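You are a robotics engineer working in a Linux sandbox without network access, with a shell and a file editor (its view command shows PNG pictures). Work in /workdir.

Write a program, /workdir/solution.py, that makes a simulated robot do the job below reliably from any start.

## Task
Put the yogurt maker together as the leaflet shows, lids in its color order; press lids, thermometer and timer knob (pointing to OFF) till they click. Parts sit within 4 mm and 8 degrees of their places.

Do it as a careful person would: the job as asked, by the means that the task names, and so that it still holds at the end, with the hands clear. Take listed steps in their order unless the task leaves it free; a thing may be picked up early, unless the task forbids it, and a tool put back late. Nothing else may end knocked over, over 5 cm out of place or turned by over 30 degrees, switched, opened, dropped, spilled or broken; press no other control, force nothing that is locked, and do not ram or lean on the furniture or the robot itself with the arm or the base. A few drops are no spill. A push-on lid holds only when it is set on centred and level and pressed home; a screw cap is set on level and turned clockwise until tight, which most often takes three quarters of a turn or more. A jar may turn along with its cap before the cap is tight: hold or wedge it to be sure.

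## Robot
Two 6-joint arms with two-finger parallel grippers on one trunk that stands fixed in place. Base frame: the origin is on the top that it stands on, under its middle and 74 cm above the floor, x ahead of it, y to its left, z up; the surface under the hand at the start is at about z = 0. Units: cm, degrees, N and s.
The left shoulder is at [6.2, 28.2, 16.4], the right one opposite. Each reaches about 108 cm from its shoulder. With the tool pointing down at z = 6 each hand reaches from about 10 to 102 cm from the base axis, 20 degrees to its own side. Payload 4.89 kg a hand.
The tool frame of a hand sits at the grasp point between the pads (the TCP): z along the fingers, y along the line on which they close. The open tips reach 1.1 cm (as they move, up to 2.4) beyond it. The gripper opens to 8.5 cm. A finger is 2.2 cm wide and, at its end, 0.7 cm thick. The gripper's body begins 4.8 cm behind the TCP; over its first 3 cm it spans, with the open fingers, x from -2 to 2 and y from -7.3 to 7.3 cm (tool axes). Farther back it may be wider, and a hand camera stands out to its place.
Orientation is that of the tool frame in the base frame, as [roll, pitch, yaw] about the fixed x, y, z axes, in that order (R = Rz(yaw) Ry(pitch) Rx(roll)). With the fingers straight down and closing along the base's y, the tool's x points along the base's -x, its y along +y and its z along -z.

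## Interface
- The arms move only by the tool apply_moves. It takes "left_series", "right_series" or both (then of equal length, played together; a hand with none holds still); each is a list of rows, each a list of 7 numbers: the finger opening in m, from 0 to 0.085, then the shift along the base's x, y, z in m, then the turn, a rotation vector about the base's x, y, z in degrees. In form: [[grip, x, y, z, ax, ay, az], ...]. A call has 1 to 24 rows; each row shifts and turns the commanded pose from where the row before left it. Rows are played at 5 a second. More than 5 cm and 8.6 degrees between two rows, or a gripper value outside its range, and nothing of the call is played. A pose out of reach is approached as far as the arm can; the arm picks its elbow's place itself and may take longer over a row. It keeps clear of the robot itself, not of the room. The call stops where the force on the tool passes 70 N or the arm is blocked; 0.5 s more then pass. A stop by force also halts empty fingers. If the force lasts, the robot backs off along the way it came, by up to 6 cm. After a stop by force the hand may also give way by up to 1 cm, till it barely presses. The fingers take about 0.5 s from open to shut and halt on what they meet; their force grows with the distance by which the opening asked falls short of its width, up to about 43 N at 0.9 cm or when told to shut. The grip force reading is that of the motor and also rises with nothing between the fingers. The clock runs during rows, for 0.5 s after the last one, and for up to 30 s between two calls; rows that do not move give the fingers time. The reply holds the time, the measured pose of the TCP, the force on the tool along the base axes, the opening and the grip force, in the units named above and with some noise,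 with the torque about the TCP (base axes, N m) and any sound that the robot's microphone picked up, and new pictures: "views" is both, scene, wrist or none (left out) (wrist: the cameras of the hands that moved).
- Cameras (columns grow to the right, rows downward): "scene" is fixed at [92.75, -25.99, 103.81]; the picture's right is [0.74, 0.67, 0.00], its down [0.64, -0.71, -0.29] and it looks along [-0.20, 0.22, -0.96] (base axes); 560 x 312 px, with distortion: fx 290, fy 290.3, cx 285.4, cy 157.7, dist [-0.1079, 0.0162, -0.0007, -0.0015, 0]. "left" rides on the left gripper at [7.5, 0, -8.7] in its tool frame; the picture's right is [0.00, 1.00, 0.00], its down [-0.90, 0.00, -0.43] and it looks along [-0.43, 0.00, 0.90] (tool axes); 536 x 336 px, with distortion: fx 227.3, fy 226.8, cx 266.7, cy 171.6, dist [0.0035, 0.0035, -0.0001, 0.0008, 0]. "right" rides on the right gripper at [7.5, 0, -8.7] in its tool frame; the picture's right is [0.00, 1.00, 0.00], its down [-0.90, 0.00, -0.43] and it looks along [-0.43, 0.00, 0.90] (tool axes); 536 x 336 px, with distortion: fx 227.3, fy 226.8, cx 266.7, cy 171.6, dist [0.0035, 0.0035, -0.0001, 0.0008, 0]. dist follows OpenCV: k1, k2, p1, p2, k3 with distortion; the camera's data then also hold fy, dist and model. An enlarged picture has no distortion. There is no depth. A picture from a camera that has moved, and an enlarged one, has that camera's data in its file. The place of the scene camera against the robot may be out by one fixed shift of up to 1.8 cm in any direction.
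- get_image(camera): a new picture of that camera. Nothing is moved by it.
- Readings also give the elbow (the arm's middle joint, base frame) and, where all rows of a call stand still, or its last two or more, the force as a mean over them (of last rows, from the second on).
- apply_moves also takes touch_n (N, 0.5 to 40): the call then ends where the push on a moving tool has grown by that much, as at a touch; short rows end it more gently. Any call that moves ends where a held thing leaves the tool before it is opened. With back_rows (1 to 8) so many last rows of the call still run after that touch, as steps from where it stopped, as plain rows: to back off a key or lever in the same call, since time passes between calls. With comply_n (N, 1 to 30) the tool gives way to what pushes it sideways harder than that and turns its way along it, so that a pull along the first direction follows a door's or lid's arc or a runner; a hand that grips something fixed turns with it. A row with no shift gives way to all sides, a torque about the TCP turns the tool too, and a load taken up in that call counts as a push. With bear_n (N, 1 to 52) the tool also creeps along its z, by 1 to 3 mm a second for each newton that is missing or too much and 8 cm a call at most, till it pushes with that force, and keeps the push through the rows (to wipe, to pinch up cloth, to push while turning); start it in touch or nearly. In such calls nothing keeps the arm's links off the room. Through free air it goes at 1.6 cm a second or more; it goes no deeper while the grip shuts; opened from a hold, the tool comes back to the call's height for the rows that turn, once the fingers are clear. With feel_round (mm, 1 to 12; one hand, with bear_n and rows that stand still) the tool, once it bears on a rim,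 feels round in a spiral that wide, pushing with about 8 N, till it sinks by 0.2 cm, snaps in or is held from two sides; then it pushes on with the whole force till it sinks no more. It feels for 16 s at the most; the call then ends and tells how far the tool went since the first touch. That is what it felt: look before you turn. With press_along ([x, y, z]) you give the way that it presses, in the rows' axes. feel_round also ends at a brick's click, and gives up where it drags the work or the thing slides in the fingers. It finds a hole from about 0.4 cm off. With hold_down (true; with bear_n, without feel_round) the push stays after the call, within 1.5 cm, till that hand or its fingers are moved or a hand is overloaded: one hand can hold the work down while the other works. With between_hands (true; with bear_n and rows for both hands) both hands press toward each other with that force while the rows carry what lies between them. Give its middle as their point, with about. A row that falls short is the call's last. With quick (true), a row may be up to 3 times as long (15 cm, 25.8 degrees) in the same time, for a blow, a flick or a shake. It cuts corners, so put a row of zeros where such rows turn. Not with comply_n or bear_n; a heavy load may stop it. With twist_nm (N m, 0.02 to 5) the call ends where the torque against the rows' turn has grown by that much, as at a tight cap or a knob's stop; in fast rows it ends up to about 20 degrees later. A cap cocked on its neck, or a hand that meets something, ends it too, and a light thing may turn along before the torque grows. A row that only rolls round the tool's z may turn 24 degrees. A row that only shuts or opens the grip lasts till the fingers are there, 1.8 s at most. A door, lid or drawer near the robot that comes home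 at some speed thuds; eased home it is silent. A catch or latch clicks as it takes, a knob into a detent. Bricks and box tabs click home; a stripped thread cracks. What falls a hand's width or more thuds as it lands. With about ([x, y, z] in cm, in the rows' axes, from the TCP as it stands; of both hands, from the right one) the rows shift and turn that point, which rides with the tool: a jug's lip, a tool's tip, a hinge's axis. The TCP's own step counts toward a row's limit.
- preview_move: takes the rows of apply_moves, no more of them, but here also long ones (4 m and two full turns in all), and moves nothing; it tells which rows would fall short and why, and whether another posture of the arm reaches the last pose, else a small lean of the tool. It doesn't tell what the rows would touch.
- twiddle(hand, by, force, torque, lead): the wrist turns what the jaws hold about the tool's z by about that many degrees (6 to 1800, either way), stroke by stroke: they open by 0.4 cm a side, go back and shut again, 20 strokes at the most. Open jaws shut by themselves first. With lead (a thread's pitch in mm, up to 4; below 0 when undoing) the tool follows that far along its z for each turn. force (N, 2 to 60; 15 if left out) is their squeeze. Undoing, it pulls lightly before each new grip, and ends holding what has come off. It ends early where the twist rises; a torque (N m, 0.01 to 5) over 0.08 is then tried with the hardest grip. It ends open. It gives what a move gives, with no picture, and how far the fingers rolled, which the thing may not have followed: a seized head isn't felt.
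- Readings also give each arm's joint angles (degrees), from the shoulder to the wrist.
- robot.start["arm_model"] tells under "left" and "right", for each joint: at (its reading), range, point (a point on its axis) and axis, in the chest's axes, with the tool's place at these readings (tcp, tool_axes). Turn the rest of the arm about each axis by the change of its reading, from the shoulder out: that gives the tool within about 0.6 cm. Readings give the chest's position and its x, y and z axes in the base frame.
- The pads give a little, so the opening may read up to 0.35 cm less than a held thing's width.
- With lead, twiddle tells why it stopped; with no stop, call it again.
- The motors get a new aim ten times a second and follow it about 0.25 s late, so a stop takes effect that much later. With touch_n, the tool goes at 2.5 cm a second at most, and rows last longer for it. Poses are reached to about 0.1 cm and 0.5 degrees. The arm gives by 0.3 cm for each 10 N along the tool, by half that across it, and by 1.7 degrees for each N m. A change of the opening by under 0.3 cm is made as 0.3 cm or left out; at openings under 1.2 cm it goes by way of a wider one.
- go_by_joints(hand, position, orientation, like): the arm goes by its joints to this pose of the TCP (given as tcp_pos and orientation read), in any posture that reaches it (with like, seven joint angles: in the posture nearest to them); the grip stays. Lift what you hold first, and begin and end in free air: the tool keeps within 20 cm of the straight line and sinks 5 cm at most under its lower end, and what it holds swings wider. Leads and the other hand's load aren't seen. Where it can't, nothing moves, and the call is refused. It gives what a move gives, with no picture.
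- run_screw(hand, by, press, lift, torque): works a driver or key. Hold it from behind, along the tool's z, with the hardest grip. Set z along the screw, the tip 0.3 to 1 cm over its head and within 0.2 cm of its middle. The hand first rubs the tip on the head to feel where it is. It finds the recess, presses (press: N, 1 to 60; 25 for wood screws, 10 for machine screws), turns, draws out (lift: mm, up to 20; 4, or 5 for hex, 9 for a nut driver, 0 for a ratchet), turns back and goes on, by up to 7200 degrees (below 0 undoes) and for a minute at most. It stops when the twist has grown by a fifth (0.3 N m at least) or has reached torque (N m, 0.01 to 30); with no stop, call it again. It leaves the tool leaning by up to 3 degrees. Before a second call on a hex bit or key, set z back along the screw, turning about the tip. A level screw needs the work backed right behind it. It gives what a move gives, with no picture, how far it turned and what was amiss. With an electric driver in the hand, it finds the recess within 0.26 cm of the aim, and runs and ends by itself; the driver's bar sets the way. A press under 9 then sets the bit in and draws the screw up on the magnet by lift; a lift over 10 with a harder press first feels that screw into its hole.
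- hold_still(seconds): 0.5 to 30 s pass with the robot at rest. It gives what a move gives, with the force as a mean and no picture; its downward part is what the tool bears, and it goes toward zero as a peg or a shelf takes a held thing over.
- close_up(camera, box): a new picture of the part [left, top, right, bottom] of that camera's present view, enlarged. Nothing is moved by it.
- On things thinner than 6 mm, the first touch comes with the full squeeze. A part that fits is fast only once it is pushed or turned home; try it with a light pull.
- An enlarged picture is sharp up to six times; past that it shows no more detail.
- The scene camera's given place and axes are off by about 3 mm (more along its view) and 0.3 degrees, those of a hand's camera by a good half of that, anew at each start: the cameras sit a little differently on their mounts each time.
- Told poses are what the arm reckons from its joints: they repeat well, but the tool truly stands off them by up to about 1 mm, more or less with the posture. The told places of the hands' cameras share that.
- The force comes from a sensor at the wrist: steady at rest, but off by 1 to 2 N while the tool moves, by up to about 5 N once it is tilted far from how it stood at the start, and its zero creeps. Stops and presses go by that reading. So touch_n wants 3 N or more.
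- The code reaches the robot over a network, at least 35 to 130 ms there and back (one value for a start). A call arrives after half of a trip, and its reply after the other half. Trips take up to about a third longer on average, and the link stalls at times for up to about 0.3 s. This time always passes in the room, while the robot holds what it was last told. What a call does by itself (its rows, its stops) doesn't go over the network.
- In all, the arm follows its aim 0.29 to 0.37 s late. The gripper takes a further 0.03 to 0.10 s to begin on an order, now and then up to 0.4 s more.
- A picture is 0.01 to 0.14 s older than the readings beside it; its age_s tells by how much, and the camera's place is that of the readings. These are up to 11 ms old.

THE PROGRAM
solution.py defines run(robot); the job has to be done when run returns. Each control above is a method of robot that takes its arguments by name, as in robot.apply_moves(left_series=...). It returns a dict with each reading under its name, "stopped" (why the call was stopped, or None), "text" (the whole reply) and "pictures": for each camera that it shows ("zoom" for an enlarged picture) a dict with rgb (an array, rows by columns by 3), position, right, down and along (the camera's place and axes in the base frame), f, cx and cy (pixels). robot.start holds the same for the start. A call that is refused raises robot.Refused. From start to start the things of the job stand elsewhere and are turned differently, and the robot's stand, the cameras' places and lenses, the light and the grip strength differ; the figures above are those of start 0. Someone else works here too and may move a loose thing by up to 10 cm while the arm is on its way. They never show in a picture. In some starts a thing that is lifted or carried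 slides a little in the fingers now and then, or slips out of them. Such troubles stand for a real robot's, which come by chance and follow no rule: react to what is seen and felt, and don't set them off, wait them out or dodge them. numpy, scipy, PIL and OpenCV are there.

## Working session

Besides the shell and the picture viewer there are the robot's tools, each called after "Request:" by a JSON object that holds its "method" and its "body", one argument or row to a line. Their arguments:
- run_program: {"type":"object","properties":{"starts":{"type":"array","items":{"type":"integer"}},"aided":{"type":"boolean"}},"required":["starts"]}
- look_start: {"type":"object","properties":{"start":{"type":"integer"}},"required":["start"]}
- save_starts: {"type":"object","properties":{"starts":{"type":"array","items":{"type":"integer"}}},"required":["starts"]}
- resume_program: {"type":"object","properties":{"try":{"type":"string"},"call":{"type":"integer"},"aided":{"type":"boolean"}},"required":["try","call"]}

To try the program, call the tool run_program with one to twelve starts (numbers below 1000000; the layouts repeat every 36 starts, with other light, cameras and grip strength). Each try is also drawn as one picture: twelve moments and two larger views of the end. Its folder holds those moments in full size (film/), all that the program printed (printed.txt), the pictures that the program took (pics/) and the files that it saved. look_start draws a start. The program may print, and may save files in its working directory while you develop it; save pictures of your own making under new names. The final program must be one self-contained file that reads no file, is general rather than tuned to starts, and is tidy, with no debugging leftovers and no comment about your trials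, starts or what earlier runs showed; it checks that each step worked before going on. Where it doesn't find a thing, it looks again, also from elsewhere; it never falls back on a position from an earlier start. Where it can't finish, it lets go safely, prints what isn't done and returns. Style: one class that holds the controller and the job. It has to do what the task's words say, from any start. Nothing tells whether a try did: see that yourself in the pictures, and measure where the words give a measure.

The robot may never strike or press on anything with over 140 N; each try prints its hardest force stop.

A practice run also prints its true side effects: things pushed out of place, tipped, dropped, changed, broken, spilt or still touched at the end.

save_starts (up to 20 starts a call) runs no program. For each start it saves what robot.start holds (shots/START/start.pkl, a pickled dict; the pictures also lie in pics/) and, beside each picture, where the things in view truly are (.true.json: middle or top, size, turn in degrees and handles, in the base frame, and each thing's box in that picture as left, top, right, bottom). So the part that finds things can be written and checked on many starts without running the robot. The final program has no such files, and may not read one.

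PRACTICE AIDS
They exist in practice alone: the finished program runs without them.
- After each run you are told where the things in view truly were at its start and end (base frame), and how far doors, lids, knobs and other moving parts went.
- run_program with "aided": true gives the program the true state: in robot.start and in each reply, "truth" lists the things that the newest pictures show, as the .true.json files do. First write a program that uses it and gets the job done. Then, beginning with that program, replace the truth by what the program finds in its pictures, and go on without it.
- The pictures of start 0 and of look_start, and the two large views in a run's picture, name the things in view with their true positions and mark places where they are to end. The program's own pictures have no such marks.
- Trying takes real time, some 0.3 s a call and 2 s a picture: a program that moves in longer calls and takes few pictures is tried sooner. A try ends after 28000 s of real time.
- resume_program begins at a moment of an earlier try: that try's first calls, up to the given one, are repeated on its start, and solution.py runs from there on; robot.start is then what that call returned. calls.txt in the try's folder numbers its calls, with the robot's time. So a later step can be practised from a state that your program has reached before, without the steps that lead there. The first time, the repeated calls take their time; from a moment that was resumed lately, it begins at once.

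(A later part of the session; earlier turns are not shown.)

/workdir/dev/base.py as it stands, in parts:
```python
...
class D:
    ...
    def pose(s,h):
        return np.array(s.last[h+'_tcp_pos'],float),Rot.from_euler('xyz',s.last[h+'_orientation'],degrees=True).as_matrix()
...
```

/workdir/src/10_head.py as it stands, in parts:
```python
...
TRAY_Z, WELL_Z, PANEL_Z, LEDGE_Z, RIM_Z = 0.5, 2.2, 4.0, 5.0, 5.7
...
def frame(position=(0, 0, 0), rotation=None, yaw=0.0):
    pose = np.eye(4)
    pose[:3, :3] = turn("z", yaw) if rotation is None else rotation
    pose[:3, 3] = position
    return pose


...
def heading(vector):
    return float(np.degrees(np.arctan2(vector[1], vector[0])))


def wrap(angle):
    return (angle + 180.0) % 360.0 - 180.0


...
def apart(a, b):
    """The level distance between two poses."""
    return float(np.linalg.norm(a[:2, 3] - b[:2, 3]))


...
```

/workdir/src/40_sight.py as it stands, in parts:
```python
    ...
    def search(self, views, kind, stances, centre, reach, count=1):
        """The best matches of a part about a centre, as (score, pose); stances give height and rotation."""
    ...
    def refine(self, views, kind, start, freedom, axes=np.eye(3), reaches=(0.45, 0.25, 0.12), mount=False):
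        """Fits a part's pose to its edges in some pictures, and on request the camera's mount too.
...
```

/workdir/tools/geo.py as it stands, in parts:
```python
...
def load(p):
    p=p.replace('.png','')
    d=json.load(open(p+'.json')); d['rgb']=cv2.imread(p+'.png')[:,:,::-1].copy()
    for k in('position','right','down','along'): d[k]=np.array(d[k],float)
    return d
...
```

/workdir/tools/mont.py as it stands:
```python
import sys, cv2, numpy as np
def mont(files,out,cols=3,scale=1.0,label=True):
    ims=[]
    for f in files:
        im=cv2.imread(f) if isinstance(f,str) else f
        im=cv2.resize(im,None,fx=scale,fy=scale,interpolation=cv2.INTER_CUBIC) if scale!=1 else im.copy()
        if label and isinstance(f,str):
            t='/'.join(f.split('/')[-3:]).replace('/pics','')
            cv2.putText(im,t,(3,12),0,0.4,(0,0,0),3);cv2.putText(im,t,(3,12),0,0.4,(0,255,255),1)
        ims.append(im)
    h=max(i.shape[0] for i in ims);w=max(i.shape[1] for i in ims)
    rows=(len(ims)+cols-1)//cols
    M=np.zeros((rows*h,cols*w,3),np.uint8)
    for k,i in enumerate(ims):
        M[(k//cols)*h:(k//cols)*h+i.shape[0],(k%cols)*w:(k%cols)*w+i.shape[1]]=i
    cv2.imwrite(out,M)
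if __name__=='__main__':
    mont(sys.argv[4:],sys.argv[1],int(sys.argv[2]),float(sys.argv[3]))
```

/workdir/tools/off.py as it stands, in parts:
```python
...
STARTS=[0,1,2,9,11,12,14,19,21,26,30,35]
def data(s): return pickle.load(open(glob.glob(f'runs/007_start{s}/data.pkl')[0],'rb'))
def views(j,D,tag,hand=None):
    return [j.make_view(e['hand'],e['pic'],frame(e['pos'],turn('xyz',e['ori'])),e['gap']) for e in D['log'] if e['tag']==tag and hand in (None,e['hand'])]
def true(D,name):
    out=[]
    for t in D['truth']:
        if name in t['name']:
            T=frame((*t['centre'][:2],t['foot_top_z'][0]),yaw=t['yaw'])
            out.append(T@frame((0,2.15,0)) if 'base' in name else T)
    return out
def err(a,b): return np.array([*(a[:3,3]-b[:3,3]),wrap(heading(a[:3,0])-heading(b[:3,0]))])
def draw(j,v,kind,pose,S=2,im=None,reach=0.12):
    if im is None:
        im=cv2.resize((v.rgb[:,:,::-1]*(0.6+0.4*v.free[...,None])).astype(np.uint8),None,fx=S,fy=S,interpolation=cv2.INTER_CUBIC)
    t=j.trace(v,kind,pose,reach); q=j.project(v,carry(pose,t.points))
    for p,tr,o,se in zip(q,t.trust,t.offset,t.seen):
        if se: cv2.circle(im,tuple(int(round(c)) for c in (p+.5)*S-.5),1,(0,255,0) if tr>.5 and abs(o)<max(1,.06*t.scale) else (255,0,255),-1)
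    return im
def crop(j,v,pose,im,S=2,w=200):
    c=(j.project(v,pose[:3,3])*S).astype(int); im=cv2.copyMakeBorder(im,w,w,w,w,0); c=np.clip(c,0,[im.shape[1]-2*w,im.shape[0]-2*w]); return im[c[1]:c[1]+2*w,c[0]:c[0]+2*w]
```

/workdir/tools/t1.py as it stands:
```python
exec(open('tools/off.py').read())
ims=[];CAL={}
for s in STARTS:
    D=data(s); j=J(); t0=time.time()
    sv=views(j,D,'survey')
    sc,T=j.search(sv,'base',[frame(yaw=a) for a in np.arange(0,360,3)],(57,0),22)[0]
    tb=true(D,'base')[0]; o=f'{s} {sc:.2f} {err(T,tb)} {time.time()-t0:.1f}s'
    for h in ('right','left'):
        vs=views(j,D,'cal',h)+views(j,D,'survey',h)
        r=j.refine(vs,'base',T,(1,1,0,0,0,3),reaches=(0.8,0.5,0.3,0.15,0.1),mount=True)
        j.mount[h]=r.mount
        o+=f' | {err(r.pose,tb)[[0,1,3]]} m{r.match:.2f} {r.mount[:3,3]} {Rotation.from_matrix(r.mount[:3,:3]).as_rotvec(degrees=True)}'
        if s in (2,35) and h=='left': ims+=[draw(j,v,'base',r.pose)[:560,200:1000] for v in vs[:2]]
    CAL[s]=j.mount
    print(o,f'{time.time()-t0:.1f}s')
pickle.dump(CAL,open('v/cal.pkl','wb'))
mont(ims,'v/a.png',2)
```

View /workdir/start0/pics/000_scene.png

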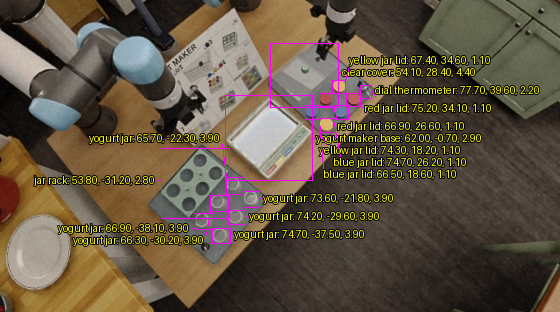

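```bash
cd /workdir && cat > /tmp/a.py <<'E'
exec(open('tools/off.py').read())
D=data(0)
for t in D['truth']: print(t)
ims=[]
for e in D['log']:
    im=np.ascontiguousarray(e['pic']['rgb'][:,:,::-1]).astype(np.uint8); print(e['tag'],e['hand'],im.shape,e['pos'],e['ori'])
    im=cv2.resize(im,(536,336)); cv2.putText(im,e['tag']+' '+e['hand'],(3,14),0,.5,(0,255,255),1); ims.append(im)
mont(ims,'v/a.png',4,0.9)
E
python3 /tmp/a.py
```

```text
{'name': 'yogurt maker base', 'centre': [62.0, -0.7, 2.9], 'size': [24.0, 21.3, 5.7], 'yaw': 91.0, 'tilt': 0, 'foot_top_z': [0.0, 5.7]}
{'name': 'jar rack', 'centre': [53.8, -31.2, 2.8], 'size': [21.2, 14.2, 4.6], 'yaw': 94.0, 'tilt': 0, 'foot_top_z': [0.5, 5.1]}
{'name': 'yogurt jar', 'centre': [74.7, -37.5, 3.9], 'size': [4.8, 4.8, 6.8], 'yaw': 94.0, 'tilt': 0, 'foot_top_z': [0.5, 7.3]}
{'name': 'yogurt jar', 'centre': [66.9, -38.1, 3.9], 'size': [4.8, 4.8, 6.8], 'yaw': 94.0, 'tilt': 0, 'foot_top_z': [0.5, 7.3]}
{'name': 'yogurt jar', 'centre': [74.2, -29.6, 3.9], 'size': [4.8, 4.8, 6.8], 'yaw': 94.0, 'tilt': 0, 'foot_top_z': [0.5, 7.3]}
{'name': 'yogurt jar', 'centre': [66.3, -30.2, 3.9], 'size': [4.8, 4.8, 6.8], 'yaw': 94.0, 'tilt': 0, 'foot_top_z': [0.5, 7.3]}
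{'name': 'yogurt jar', 'centre': [73.6, -21.8, 3.9], 'size': [4.8, 4.8, 6.8], 'yaw': 94.0, 'tilt': 0, 'foot_top_z': [0.5, 7.3]}
{'name': 'yogurt jar', 'centre': [65.7, -22.3, 3.9], 'size': [4.8, 4.8, 6.8], 'yaw': 94.0, 'tilt': 0, 'foot_top_z': [0.5, 7.3]}
{'name': 'clear cover', 'centre': [54.1, 28.4, 4.4], 'size': [22.8, 15.8, 7.7], 'yaw': 87.0, 'tilt': 0, 'foot_top_z': [0.5, 8.2]}
{'name': 'red jar lid', 'centre': [66.9, 26.6, 1.1], 'size': [5.3, 5.3, 1.2], 'yaw': 87.0, 'tilt': 0, 'foot_top_z': [0.5, 1.8]}
{'name': 'red jar lid', 'centre': [75.2, 34.1, 1.1], 'size': [5.3, 5.3, 1.2], 'yaw': 87.0, 'tilt': 0, 'foot_top_z': [0.5, 1.8]}
{'name': 'yellow jar lid', 'centre': [74.3, 18.2, 1.1], 'size': [5.3, 5.3, 1.2], 'yaw': 87.0, 'tilt': 0, 'foot_top_z': [0.5, 1.8]}
{'name': 'yellow jar lid', 'centre': [67.4, 34.6, 1.1], 'size': [5.3, 5.3, 1.2], 'yaw': 87.0, 'tilt': 0, 'foot_top_z': [0.5, 1.8]}
{'name': 'blue jar lid', 'centre': [74.7, 26.2, 1.1], 'size': [5.3, 5.3, 1.2], 'yaw': 87.0, 'tilt': 0, 'foot_top_z': [0.5, 1.8]}
{'name': 'blue jar lid', 'centre': [66.5, 18.6, 1.1], 'size': [5.3, 5.3, 1.2], 'yaw': 87.0, 'tilt': 0, 'foot_top_z': [0.5, 1.8]}
{'name': 'dial thermometer', 'centre': [77.7, 39.6, 2.2], 'size': [3.4, 3.4, 5.0], 'yaw': -92.0, 'tilt': 90, 'foot_top_z': [0.5, 3.9]}
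survey right (336, 536, 3) [51.99, -29.99, 35.94] [179.7, 0.1, 180.0]
survey left (336, 536, 3) [51.97, 30.02, 36.0] [-179.9, 0.0, -180.0]
cal right (336, 536, 3) [62.03, -0.64, 21.03] [-179.7, -0.2, 179.9]
cal right (336, 536, 3) [62.03, -0.69, 21.01] [179.9, 0.1, -70.0]
cal right (336, 536, 3) [62.01, -0.68, 21.03] [-179.7, 0.0, 69.9]
tray right (336, 536, 3) [61.71, -33.17, 34.01] [179.8, -0.3, -179.8]
rack right (336, 536, 3) [53.78, -31.23, 22.06] [179.8, 0.4, -179.8]
jar right (332, 536, 3) [74.23, -29.55, 17.0] [-180.0, -0.2, 179.8]
knob right (332, 536, 3) [72.32, -44.24, 13.94] [180.0, 0.2, -120.2]
cal left (336, 536, 3) [62.01, -0.73, 21.04] [180.0, 0.0, -180.0]
cal left (336, 536, 3) [62.03, -0.71, 21.03] [179.9, 0.0, -70.0]
cal left (336, 536, 3) [62.06, -0.72, 21.06] [-179.8, 0.1, 69.9]
leaflet left (336, 536, 3) [57.87, 7.31, 28.02] [179.6, 0.1, 19.7]
tray left (336, 536, 3) [62.12, 28.46, 33.99] [179.8, -0.4, 179.8]
cover left (336, 536, 3) [54.12, 28.33, 21.98] [-179.8, -0.2, -179.7]
lid left (332, 536, 3) [66.91, 26.66, 12.98] [-179.9, 0.1, 179.7]
thermo left (332, 536, 3) [77.7, 39.66, 15.96] [179.8, 0.4, -179.8]
thermo left (332, 536, 3) [77.7, 39.62, 15.97] [179.9, -0.3, 70.2]
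thermo left (332, 536, 3) [77.72, 39.61, 15.99] [-179.7, -0.3, -70.1]
```

View /workdir/v/a.png

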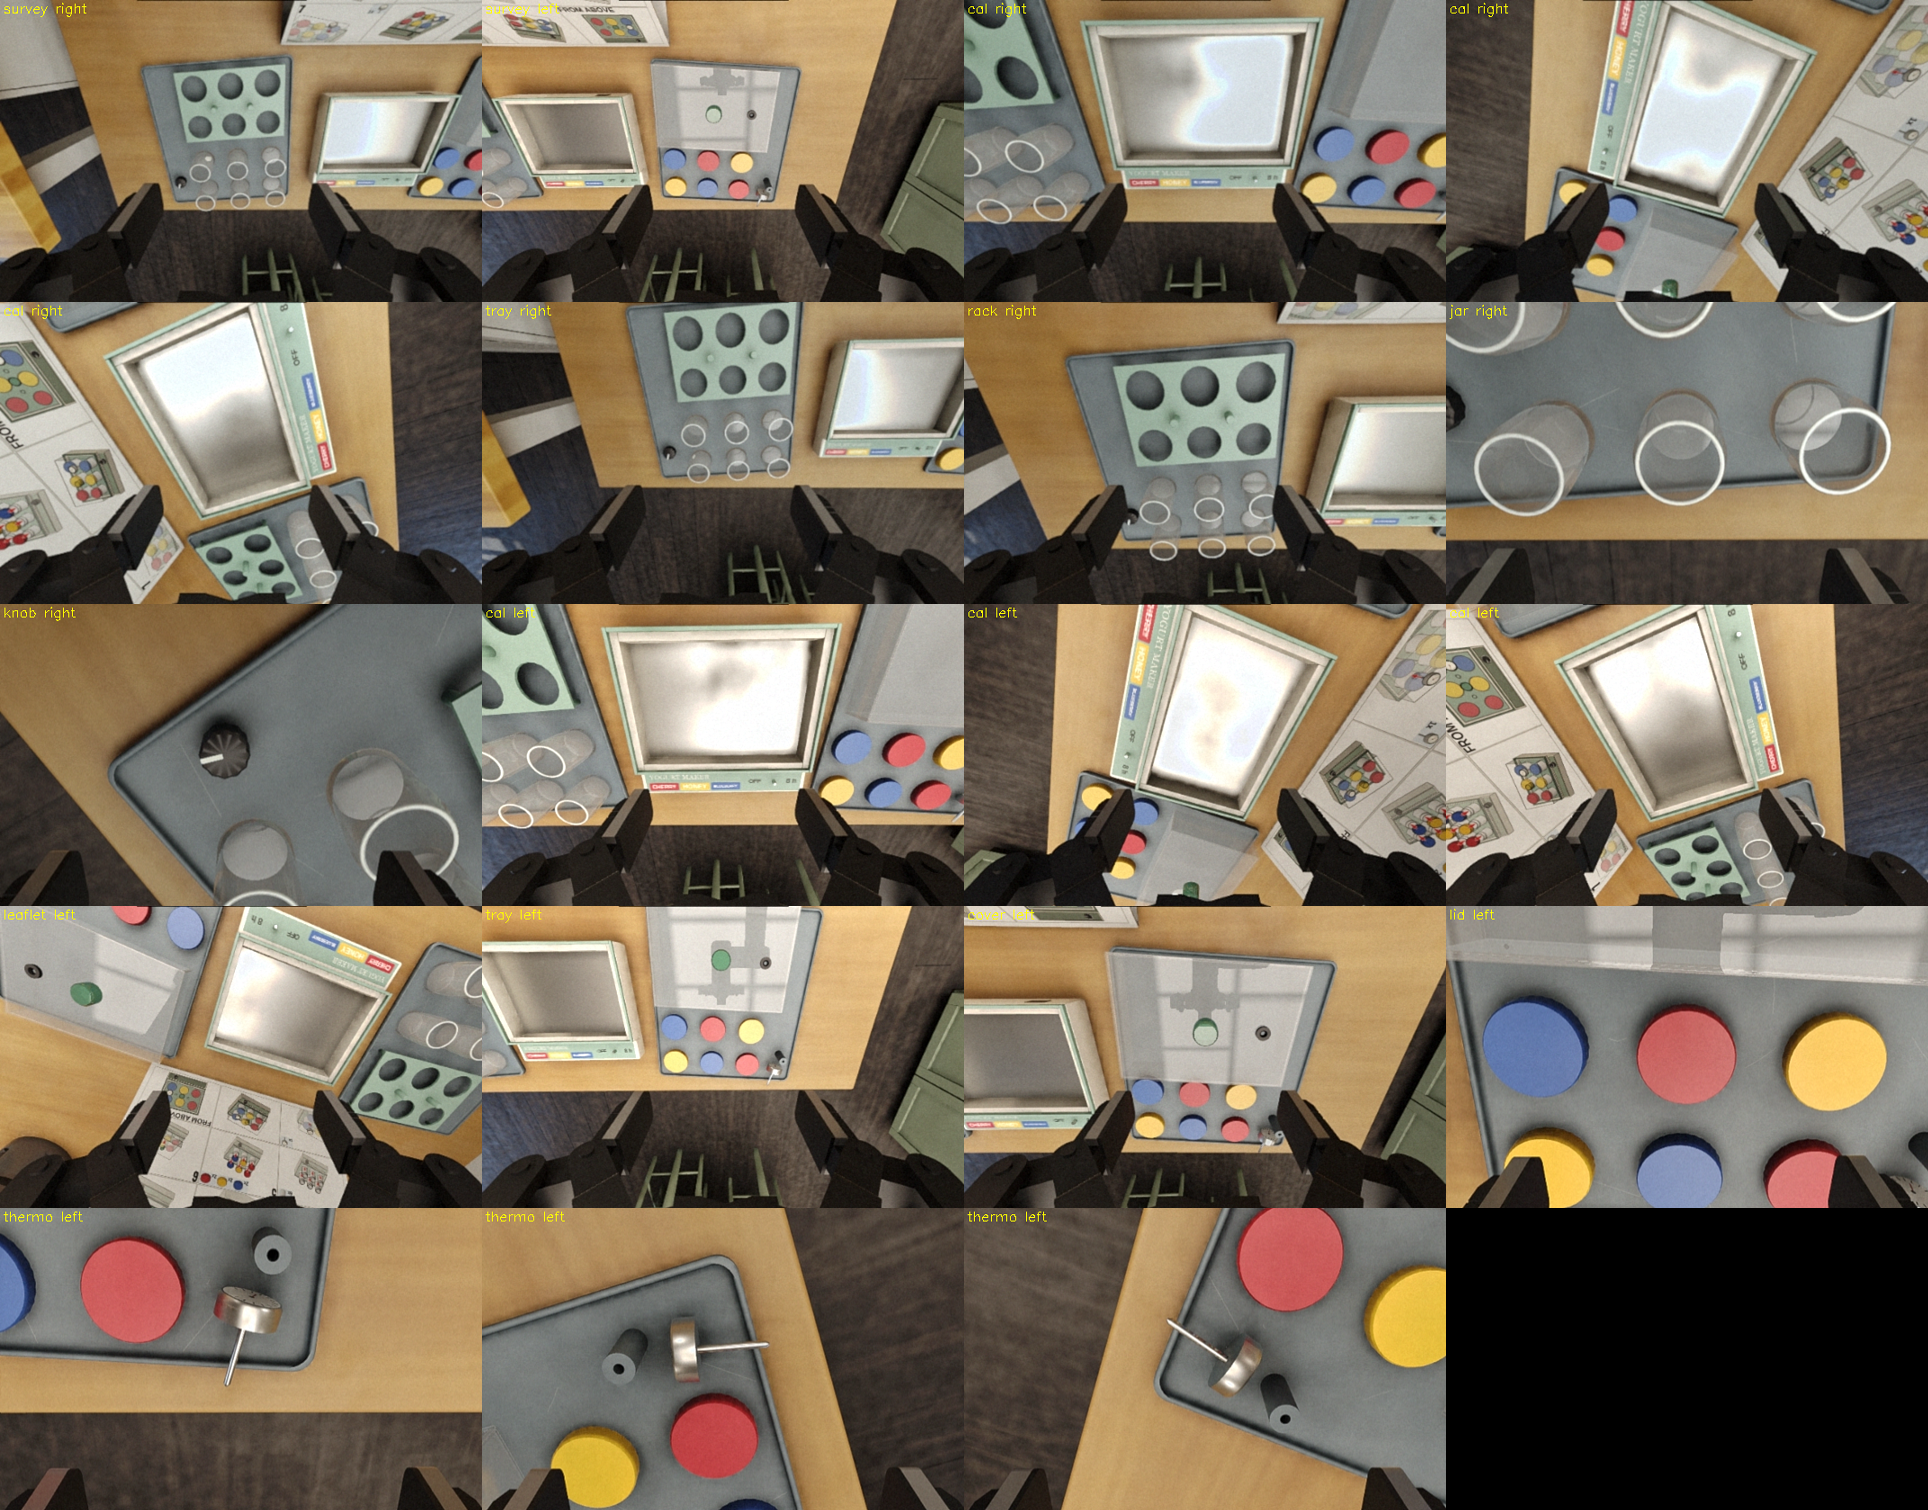

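```bash
cd /workdir && sed -i 's/reaches=(0.8,0.5,0.3,0.15,0.1)/reaches=(0.8,0.8,0.5,0.5,0.3,0.15,0.1)/' tools/t1.py && python3 tools/t1.py && cat > tools/t2.py <<'E'
exec(open('tools/off.py').read())
CAL=pickle.load(open('v/cal.pkl','rb'))
ims=[]
def near(T,L): return min(L,key=lambda t:apart(t,T))
for s in STARTS:
    D=data(s); j=J(); j.mount=CAL[s]; t0=time.time()
    o=f'{s}: '
    # rack
    tv=views(j,D,'tray','right'); tr=true(D,'rack')[0]
    sc,T=j.search(tv,'rack',[frame((0,0,TRAY_Z),yaw=a) for a in np.arange(0,180,3)],tr[:2,3]+(3,2),18)[0]
    r=j.refine(views(j,D,'rack'),'rack',T,(1,1,0,0,0,3),reaches=(0.6,0.45,0.25,0.12)); e=err(r.pose,tr); e[3]=wrap(2*e[3])/2
    o+=f'rack {sc:.2f} {e} m{r.match:.2f} {time.time()-t0:.1f}s'
    ims.append(crop(j,views(j,D,'rack')[0],r.pose,draw(j,views(j,D,'rack')[0],'rack',r.pose)))
    tj=[t for t in true(D,'yogurt jar')]
    F=j.search(tv,'jar',[frame((0,0,TRAY_Z))],tr[:2,3]+(14,0),20,8)
    o+='\n   jars '+' '.join(f'{sc:.2f}({apart(T,near(T,tj)):.1f})' for sc,T in F)+f' {time.time()-t0:.1f}s'
    v=views(j,D,'jar'); T=near(tj[2],[T for _,T in F]); r=j.refine(v,'jar',T,(1,1,0,0,0,0)); o+=f' {err(r.pose,tj[2])[:3]} m{r.match:.2f}'
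    r=j.refine(v,'jar',T,(1,1,1,0,0,0)); o+=f' {err(r.pose,tj[2])[:3]} m{r.match:.2f}'
    ims.append(crop(j,v[0],r.pose@frame((0,0,6)),draw(j,v[0],'jar',r.pose)))
    F=j.search(tv,'knob',[frame((0,0,TRAY_Z),yaw=a) for a in np.arange(0,360,20)],tr[:2,3]+(14,0),20,3)
    o+='\n   knob '+' '.join(f'{sc:.2f}({T[:2,3]-tj[0][:2,3]} {heading(T[:3,0]):.0f})' for sc,T in F)+f' {time.time()-t0:.1f}s'
    v=views(j,D,'knob'); 
    sc,T=j.search(v,'knob',[frame((0,0,TRAY_Z),yaw=a) for a in np.arange(0,360,8)],tj[0][:2,3]+(-2.4,-6.7),6)[0]
    r=j.refine(v,'knob',T,(1,1,0,0,0,10),reaches=(0.3,0.2,0.12)); o+=f' near {sc:.2f} {r.pose[:2,3]-tj[0][:2,3]} {heading(r.pose[:3,0]):.1f} m{r.match:.2f} {time.time()-t0:.1f}s'
    ims.append(crop(j,v[0],r.pose,draw(j,v[0],'knob',r.pose,S=4),S=4))
    print(o)
mont(ims,'v/a.png',6,0.8)
E
python3 tools/t2.py
```

```text
0 0.79 [-0.1  -0.01  0.   -1.  ] 0.4s | [-0.01 -0.02 -0.36] m0.76 [0.37 0.23 0.29] [ 0.1  -0.04 -0.24] | [-0.03 -0.03 -0.48] m0.82 [-0.15  0.16 -0.04] [0.08 0.17 0.23] 0.8s
1 0.80 [-0.15 -0.29  0.    1.  ] 0.4s | [-0.06 -0.03 -0.58] m0.85 [ 0.24  0.06 -0.03] [-0.06 -0.15  0.02] | [-0.09 -0.12 -0.57] m0.83 [ 0.17  0.25 -0.12] [-0.01  0.13 -0.04] 0.7s
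2 0.61 [ 0.14  0.3   0.   -2.  ] 0.3s | [ 0.03  0.11 -0.62] m0.86 [-0.07  0.    0.13] [ 0.16 -0.13  0.18] | [-0.01  0.09 -0.35] m0.81 [ 0.13 -0.07 -0.14] [-0.   -0.07 -0.19] 0.7s
9 0.92 [-0.16 -0.07  0.    0.  ] 0.3s | [-0.12 -0.03 -0.3 ] m0.89 [0.3  0.14 0.15] [-0.27 -0.31 -0.15] | [-0.02  0.02 -0.13] m0.84 [ 0.09  0.15 -0.08] [0.02 0.16 0.11] 0.7s
11 0.76 [-0.2   0.02  0.   -1.  ] 0.3s | [-0.12 -0.14  0.25] m0.81 [ 0.17 -0.1   0.07] [-0.32 -0.19  0.  ] | [-0.01 -0.08  0.51] m0.84 [0.1  0.06 0.06] [ 0.03  0.16 -0.15] 0.8s
12 0.56 [-0.25 -0.24  0.    0.  ] 0.3s | [-0.04  0.09 -0.23] m0.88 [ 0.12  0.04 -0.05] [-0.02 -0.03 -0.07] | [-0.06  0.   -0.23] m0.80 [-0.16  0.07  0.19] [ 0.01  0.11 -0.15] 0.7s
14 0.67 [-0.35 -0.26  0.    0.  ] 0.3s | [-0.11  0.03 -0.15] m0.85 [ 0.06  0.1  -0.23] [-0.19  0.12  0.05] | [-0.   -0.01 -0.27] m0.87 [-0.    0.14 -0.43] [0.21 0.06 0.12] 0.7s
19 0.85 [-0.35 -0.25  0.    0.  ] 0.3s | [-0.07  0.07 -0.18] m0.80 [-0.01  0.21 -0.25] [-0.07 -0.13  0.05] | [ 0.01 -0.05 -0.14] m0.84 [ 0.02 -0.24  0.06] [-0.14  0.08  0.11] 0.7s
21 0.56 [-0.35 -0.19  0.    1.  ] 0.3s | [-0.04 -0.04 -0.2 ] m0.83 [-0.03 -0.07 -0.39] [-0.03 -0.15  0.42] | [ 0.03 -0.01  0.17] m0.82 [-0.01 -0.09  0.11] [ 0.09 -0.04  0.  ] 0.8s
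26 0.84 [ 0.1  -0.09  0.    0.  ] 0.3s | [ 0.12  0.05 -0.42] m0.90 [-0.05  0.   -0.29] [-0.22  0.1   0.15] | [ 0.06  0.02 -0.52] m0.90 [ 0.02 -0.05  0.11] [-0.1  -0.11 -0.15] 0.7s
30 0.88 [-0.15 -0.04  0.    1.  ] 0.3s | [ 0.02 -0.06 -0.02] m0.87 [-0.08  0.26 -0.03] [0.04 0.07 0.01] | [ 0.    0.   -0.09] m0.86 [-0.09  0.09 -0.42] [-0.07  0.16  0.18] 0.7s
35 0.59 [-0.07  0.46  0.    0.  ] 0.3s | [ 0.06  0.04 -0.57] m0.76 [-0.14  0.17  0.78] [ 0.28 -0.23  0.24] | [ 0.18  0.05 -0.35] m0.83 [-0.1   0.08 -0.05] [ 0.21 -0.15  0.14] 0.8s
0: rack 0.71 [ 0.13 -0.02  0.    0.41] m1.00 0.1s
   jars 0.95(0.2) 0.93(0.2) 0.89(0.1) 0.87(0.1) 0.85(0.0) 0.83(0.1) 0.39(10.7) 0.16(11.1) 0.1s [0.1  0.06 0.  ] m1.00 [0.09 0.06 0.02] m1.00
   knob 0.86([-1.9 -6.7] -20) 0.45([-8.28 18.55] -160) 0.43([-4.65  7.55] -80) 0.5s near 0.83 [-1.77 -6.79] -15.7 m0.82 0.6s
1: rack 0.88 [-0.04 -0.01  0.    0.19] m1.00 0.1s
   jars 0.95(0.1) 0.95(0.2) 0.93(0.0) 0.93(0.0) 0.93(0.1) 0.92(0.1) 0.36(8.2) 0.17(10.5) 0.1s [0.01 0.08 0.  ] m1.00 [0.   0.08 0.01] m1.00
   knob 0.87([-2.45 -6.77] -20) 0.53([-6.07 10.85] -20) 0.51([-3.57 -0.9 ] 100) 0.4s near 0.78 [-2.39 -6.6 ] -20.0 m0.86 0.5s
2: rack 0.79 [0.07 0.06 0.   0.29] m1.00 0.1s
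   jars 0.93(0.1) 0.93(0.2) 0.90(0.1) 0.90(0.0) 0.86(0.1) 0.79(0.2) 0.28(10.2) 0.12(16.4) 0.1s [0.05 0.09 0.  ] m1.00 [ 0.05  0.09 -0.01] m1.00
   knob 0.89([-2.95 -6.6 ] -20) 0.40([-3.83 16.02] 60) 0.39([-13.83   0.77] 80) 0.4s near 0.77 [-2.91 -6.37] -24.1 m0.86 0.5s
9: rack 0.41 [ 0.59 14.04  0.   -5.57] m0.23 0.1s
   jars 0.94(0.1) 0.92(0.1) 0.91(0.1) 0.90(0.1) 0.87(0.1) 0.82(0.0) 0.29(7.0) 0.19(8.8) 0.1s [-0.07  0.05  0.  ] m1.00 [-0.09  0.05  0.04] m1.00
   knob 0.82([-1.83 -7.62] -20) 0.51([-3.7   6.75] 60) 0.49([-1.2  25.75] -80) 0.4s near 0.89 [-1.87 -7.47] -19.2 m0.82 0.5s
11: rack 0.41 [  4.16  16.23   0.   -42.3 ] m0.27 0.1s
   jars 0.91(0.1) 0.91(0.1) 0.85(0.1) 0.83(0.1) 0.79(0.1) 0.78(0.1) 0.35(7.7) 0.15(16.5) 0.1s [0.   0.03 0.  ] m1.00 [ 0.01  0.03 -0.03] m1.00
   knob 0.85([-2.53 -6.7 ] -20) 0.60([-15.9   20.18] -20) 0.55([-13.53  20.05] -160) 0.4s near 0.78 [-2.4  -6.66] -21.2 m0.79 0.5s
12: rack 0.69 [-0.01  0.08  0.   -0.47] m1.00 0.1s
   jars 0.96(0.1) 0.95(0.1) 0.93(0.2) 0.93(0.1) 0.92(0.1) 0.88(0.1) 0.37(9.0) 0.17(11.0) 0.1s [-0.    0.11  0.  ] m1.00 [-0.    0.11 -0.  ] m1.00
   knob 0.85([-2.07 -6.85] -20) 0.50([-7.7 18.9] -160) 0.47([-6.57 10.52] -20) 0.4s near 0.77 [-2.09 -6.67] -17.4 m0.88 0.5s
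14: rack 0.90 [-0.02 -0.04  0.    0.36] m1.00 0.1s
   jars 0.96(0.2) 0.95(0.1) 0.95(0.1) 0.95(0.1) 0.95(0.2) 0.92(0.1) 0.40(8.2) 0.18(10.3) 0.1s [-0.03  0.03  0.  ] m1.00 [-0.02  0.03 -0.01] m1.00
   knob 0.86([-2.38 -6.8 ] -20) 0.53([-2.75 26.45] 60) 0.52([-3.75 -1.43] 100) 0.4s near 0.85 [-2.46 -6.7 ] -19.5 m0.87 0.5s
19: rack 0.85 [-0.03  0.04  0.   -0.28] m1.00 0.1s
   jars 0.95(0.2) 0.94(0.1) 0.93(0.1) 0.89(0.2) 0.89(0.1) 0.88(0.2) 0.33(9.0) 0.14(10.9) 0.1s [-0.03  0.16  0.  ] m1.00 [-0.04  0.16  0.03] m1.00
   knob 0.88([-2.27 -6.65] -20) 0.44([-7.77 18.6 ] 60) 0.43([ 2.1  19.23] 180) 0.4s near 0.80 [-2.31 -6.58] -18.9 m0.85 0.5s
21: rack 0.96 [-0.02 -0.11  0.    0.01] m1.00 0.1s
   jars 0.92(0.2) 0.81(0.2) 0.79(0.1) 0.73(0.1) 0.73(0.1) 0.70(0.2) 0.28(7.1) 0.14(16.7) 0.1s [ 0.01 -0.04  0.  ] m1.00 [ 0.01 -0.04 -0.01] m1.00
   knob 0.87([-2.75 -6.8 ] -20) 0.61([-17.63  19.95] -20) 0.49([-15.5   19.95] -160) 0.4s near 0.83 [-2.44 -6.85] -19.8 m0.82 0.5s
26: rack 0.93 [0.15 0.06 0.   0.31] m1.00 0.1s
   jars 0.95(0.1) 0.95(0.2) 0.94(0.2) 0.94(0.1) 0.93(0.3) 0.92(0.2) 0.30(10.8) 0.13(16.2) 0.1s [0.14 0.03 0.  ] m1.00 [0.12 0.03 0.04] m1.00
   knob 0.87([-1.97 -6.73] -20) 0.48([-3.47 -1.35] -120) 0.43([-3.85 16.9 ] -120) 0.4s near 0.87 [-2.18 -6.65] -18.6 m0.84 0.5s
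30: rack 0.55 [0.19 7.19 0.   0.29] m0.66 0.1s
   jars 0.95(0.2) 0.95(0.3) 0.95(0.2) 0.95(0.3) 0.94(0.1) 0.92(0.2) 0.39(8.8) 0.16(9.4) 0.1s [ 0.1  -0.07  0.  ] m1.00 [ 0.1  -0.07  0.02] m1.00
   knob 0.86([-2.18 -6.88] -20) 0.54([-3.8   8.25] -80) 0.53([-3.55 -1.25] -120) 0.4s near 0.85 [-2.36 -6.73] -20.3 m0.87 0.5s
35: rack 0.90 [-0.05 -0.04  0.    0.28] m0.99 0.1s
   jars 0.87(0.2) 0.79(0.1) 0.74(0.0) 0.71(0.1) 0.68(0.2) 0.62(0.0) 0.28(20.0) 0.13(16.2) 0.1s [ 0.08 -0.05  0.  ] m1.00 [ 0.09 -0.05 -0.  ] m1.00
   knob 0.84([-3.3  -6.27] -40) 0.34([-13.8    1.23] 80) 0.34([-24.8   18.73] -140) 0.4s near 0.80 [-3.09 -6.32] -26.1 m0.87 0.5s
```

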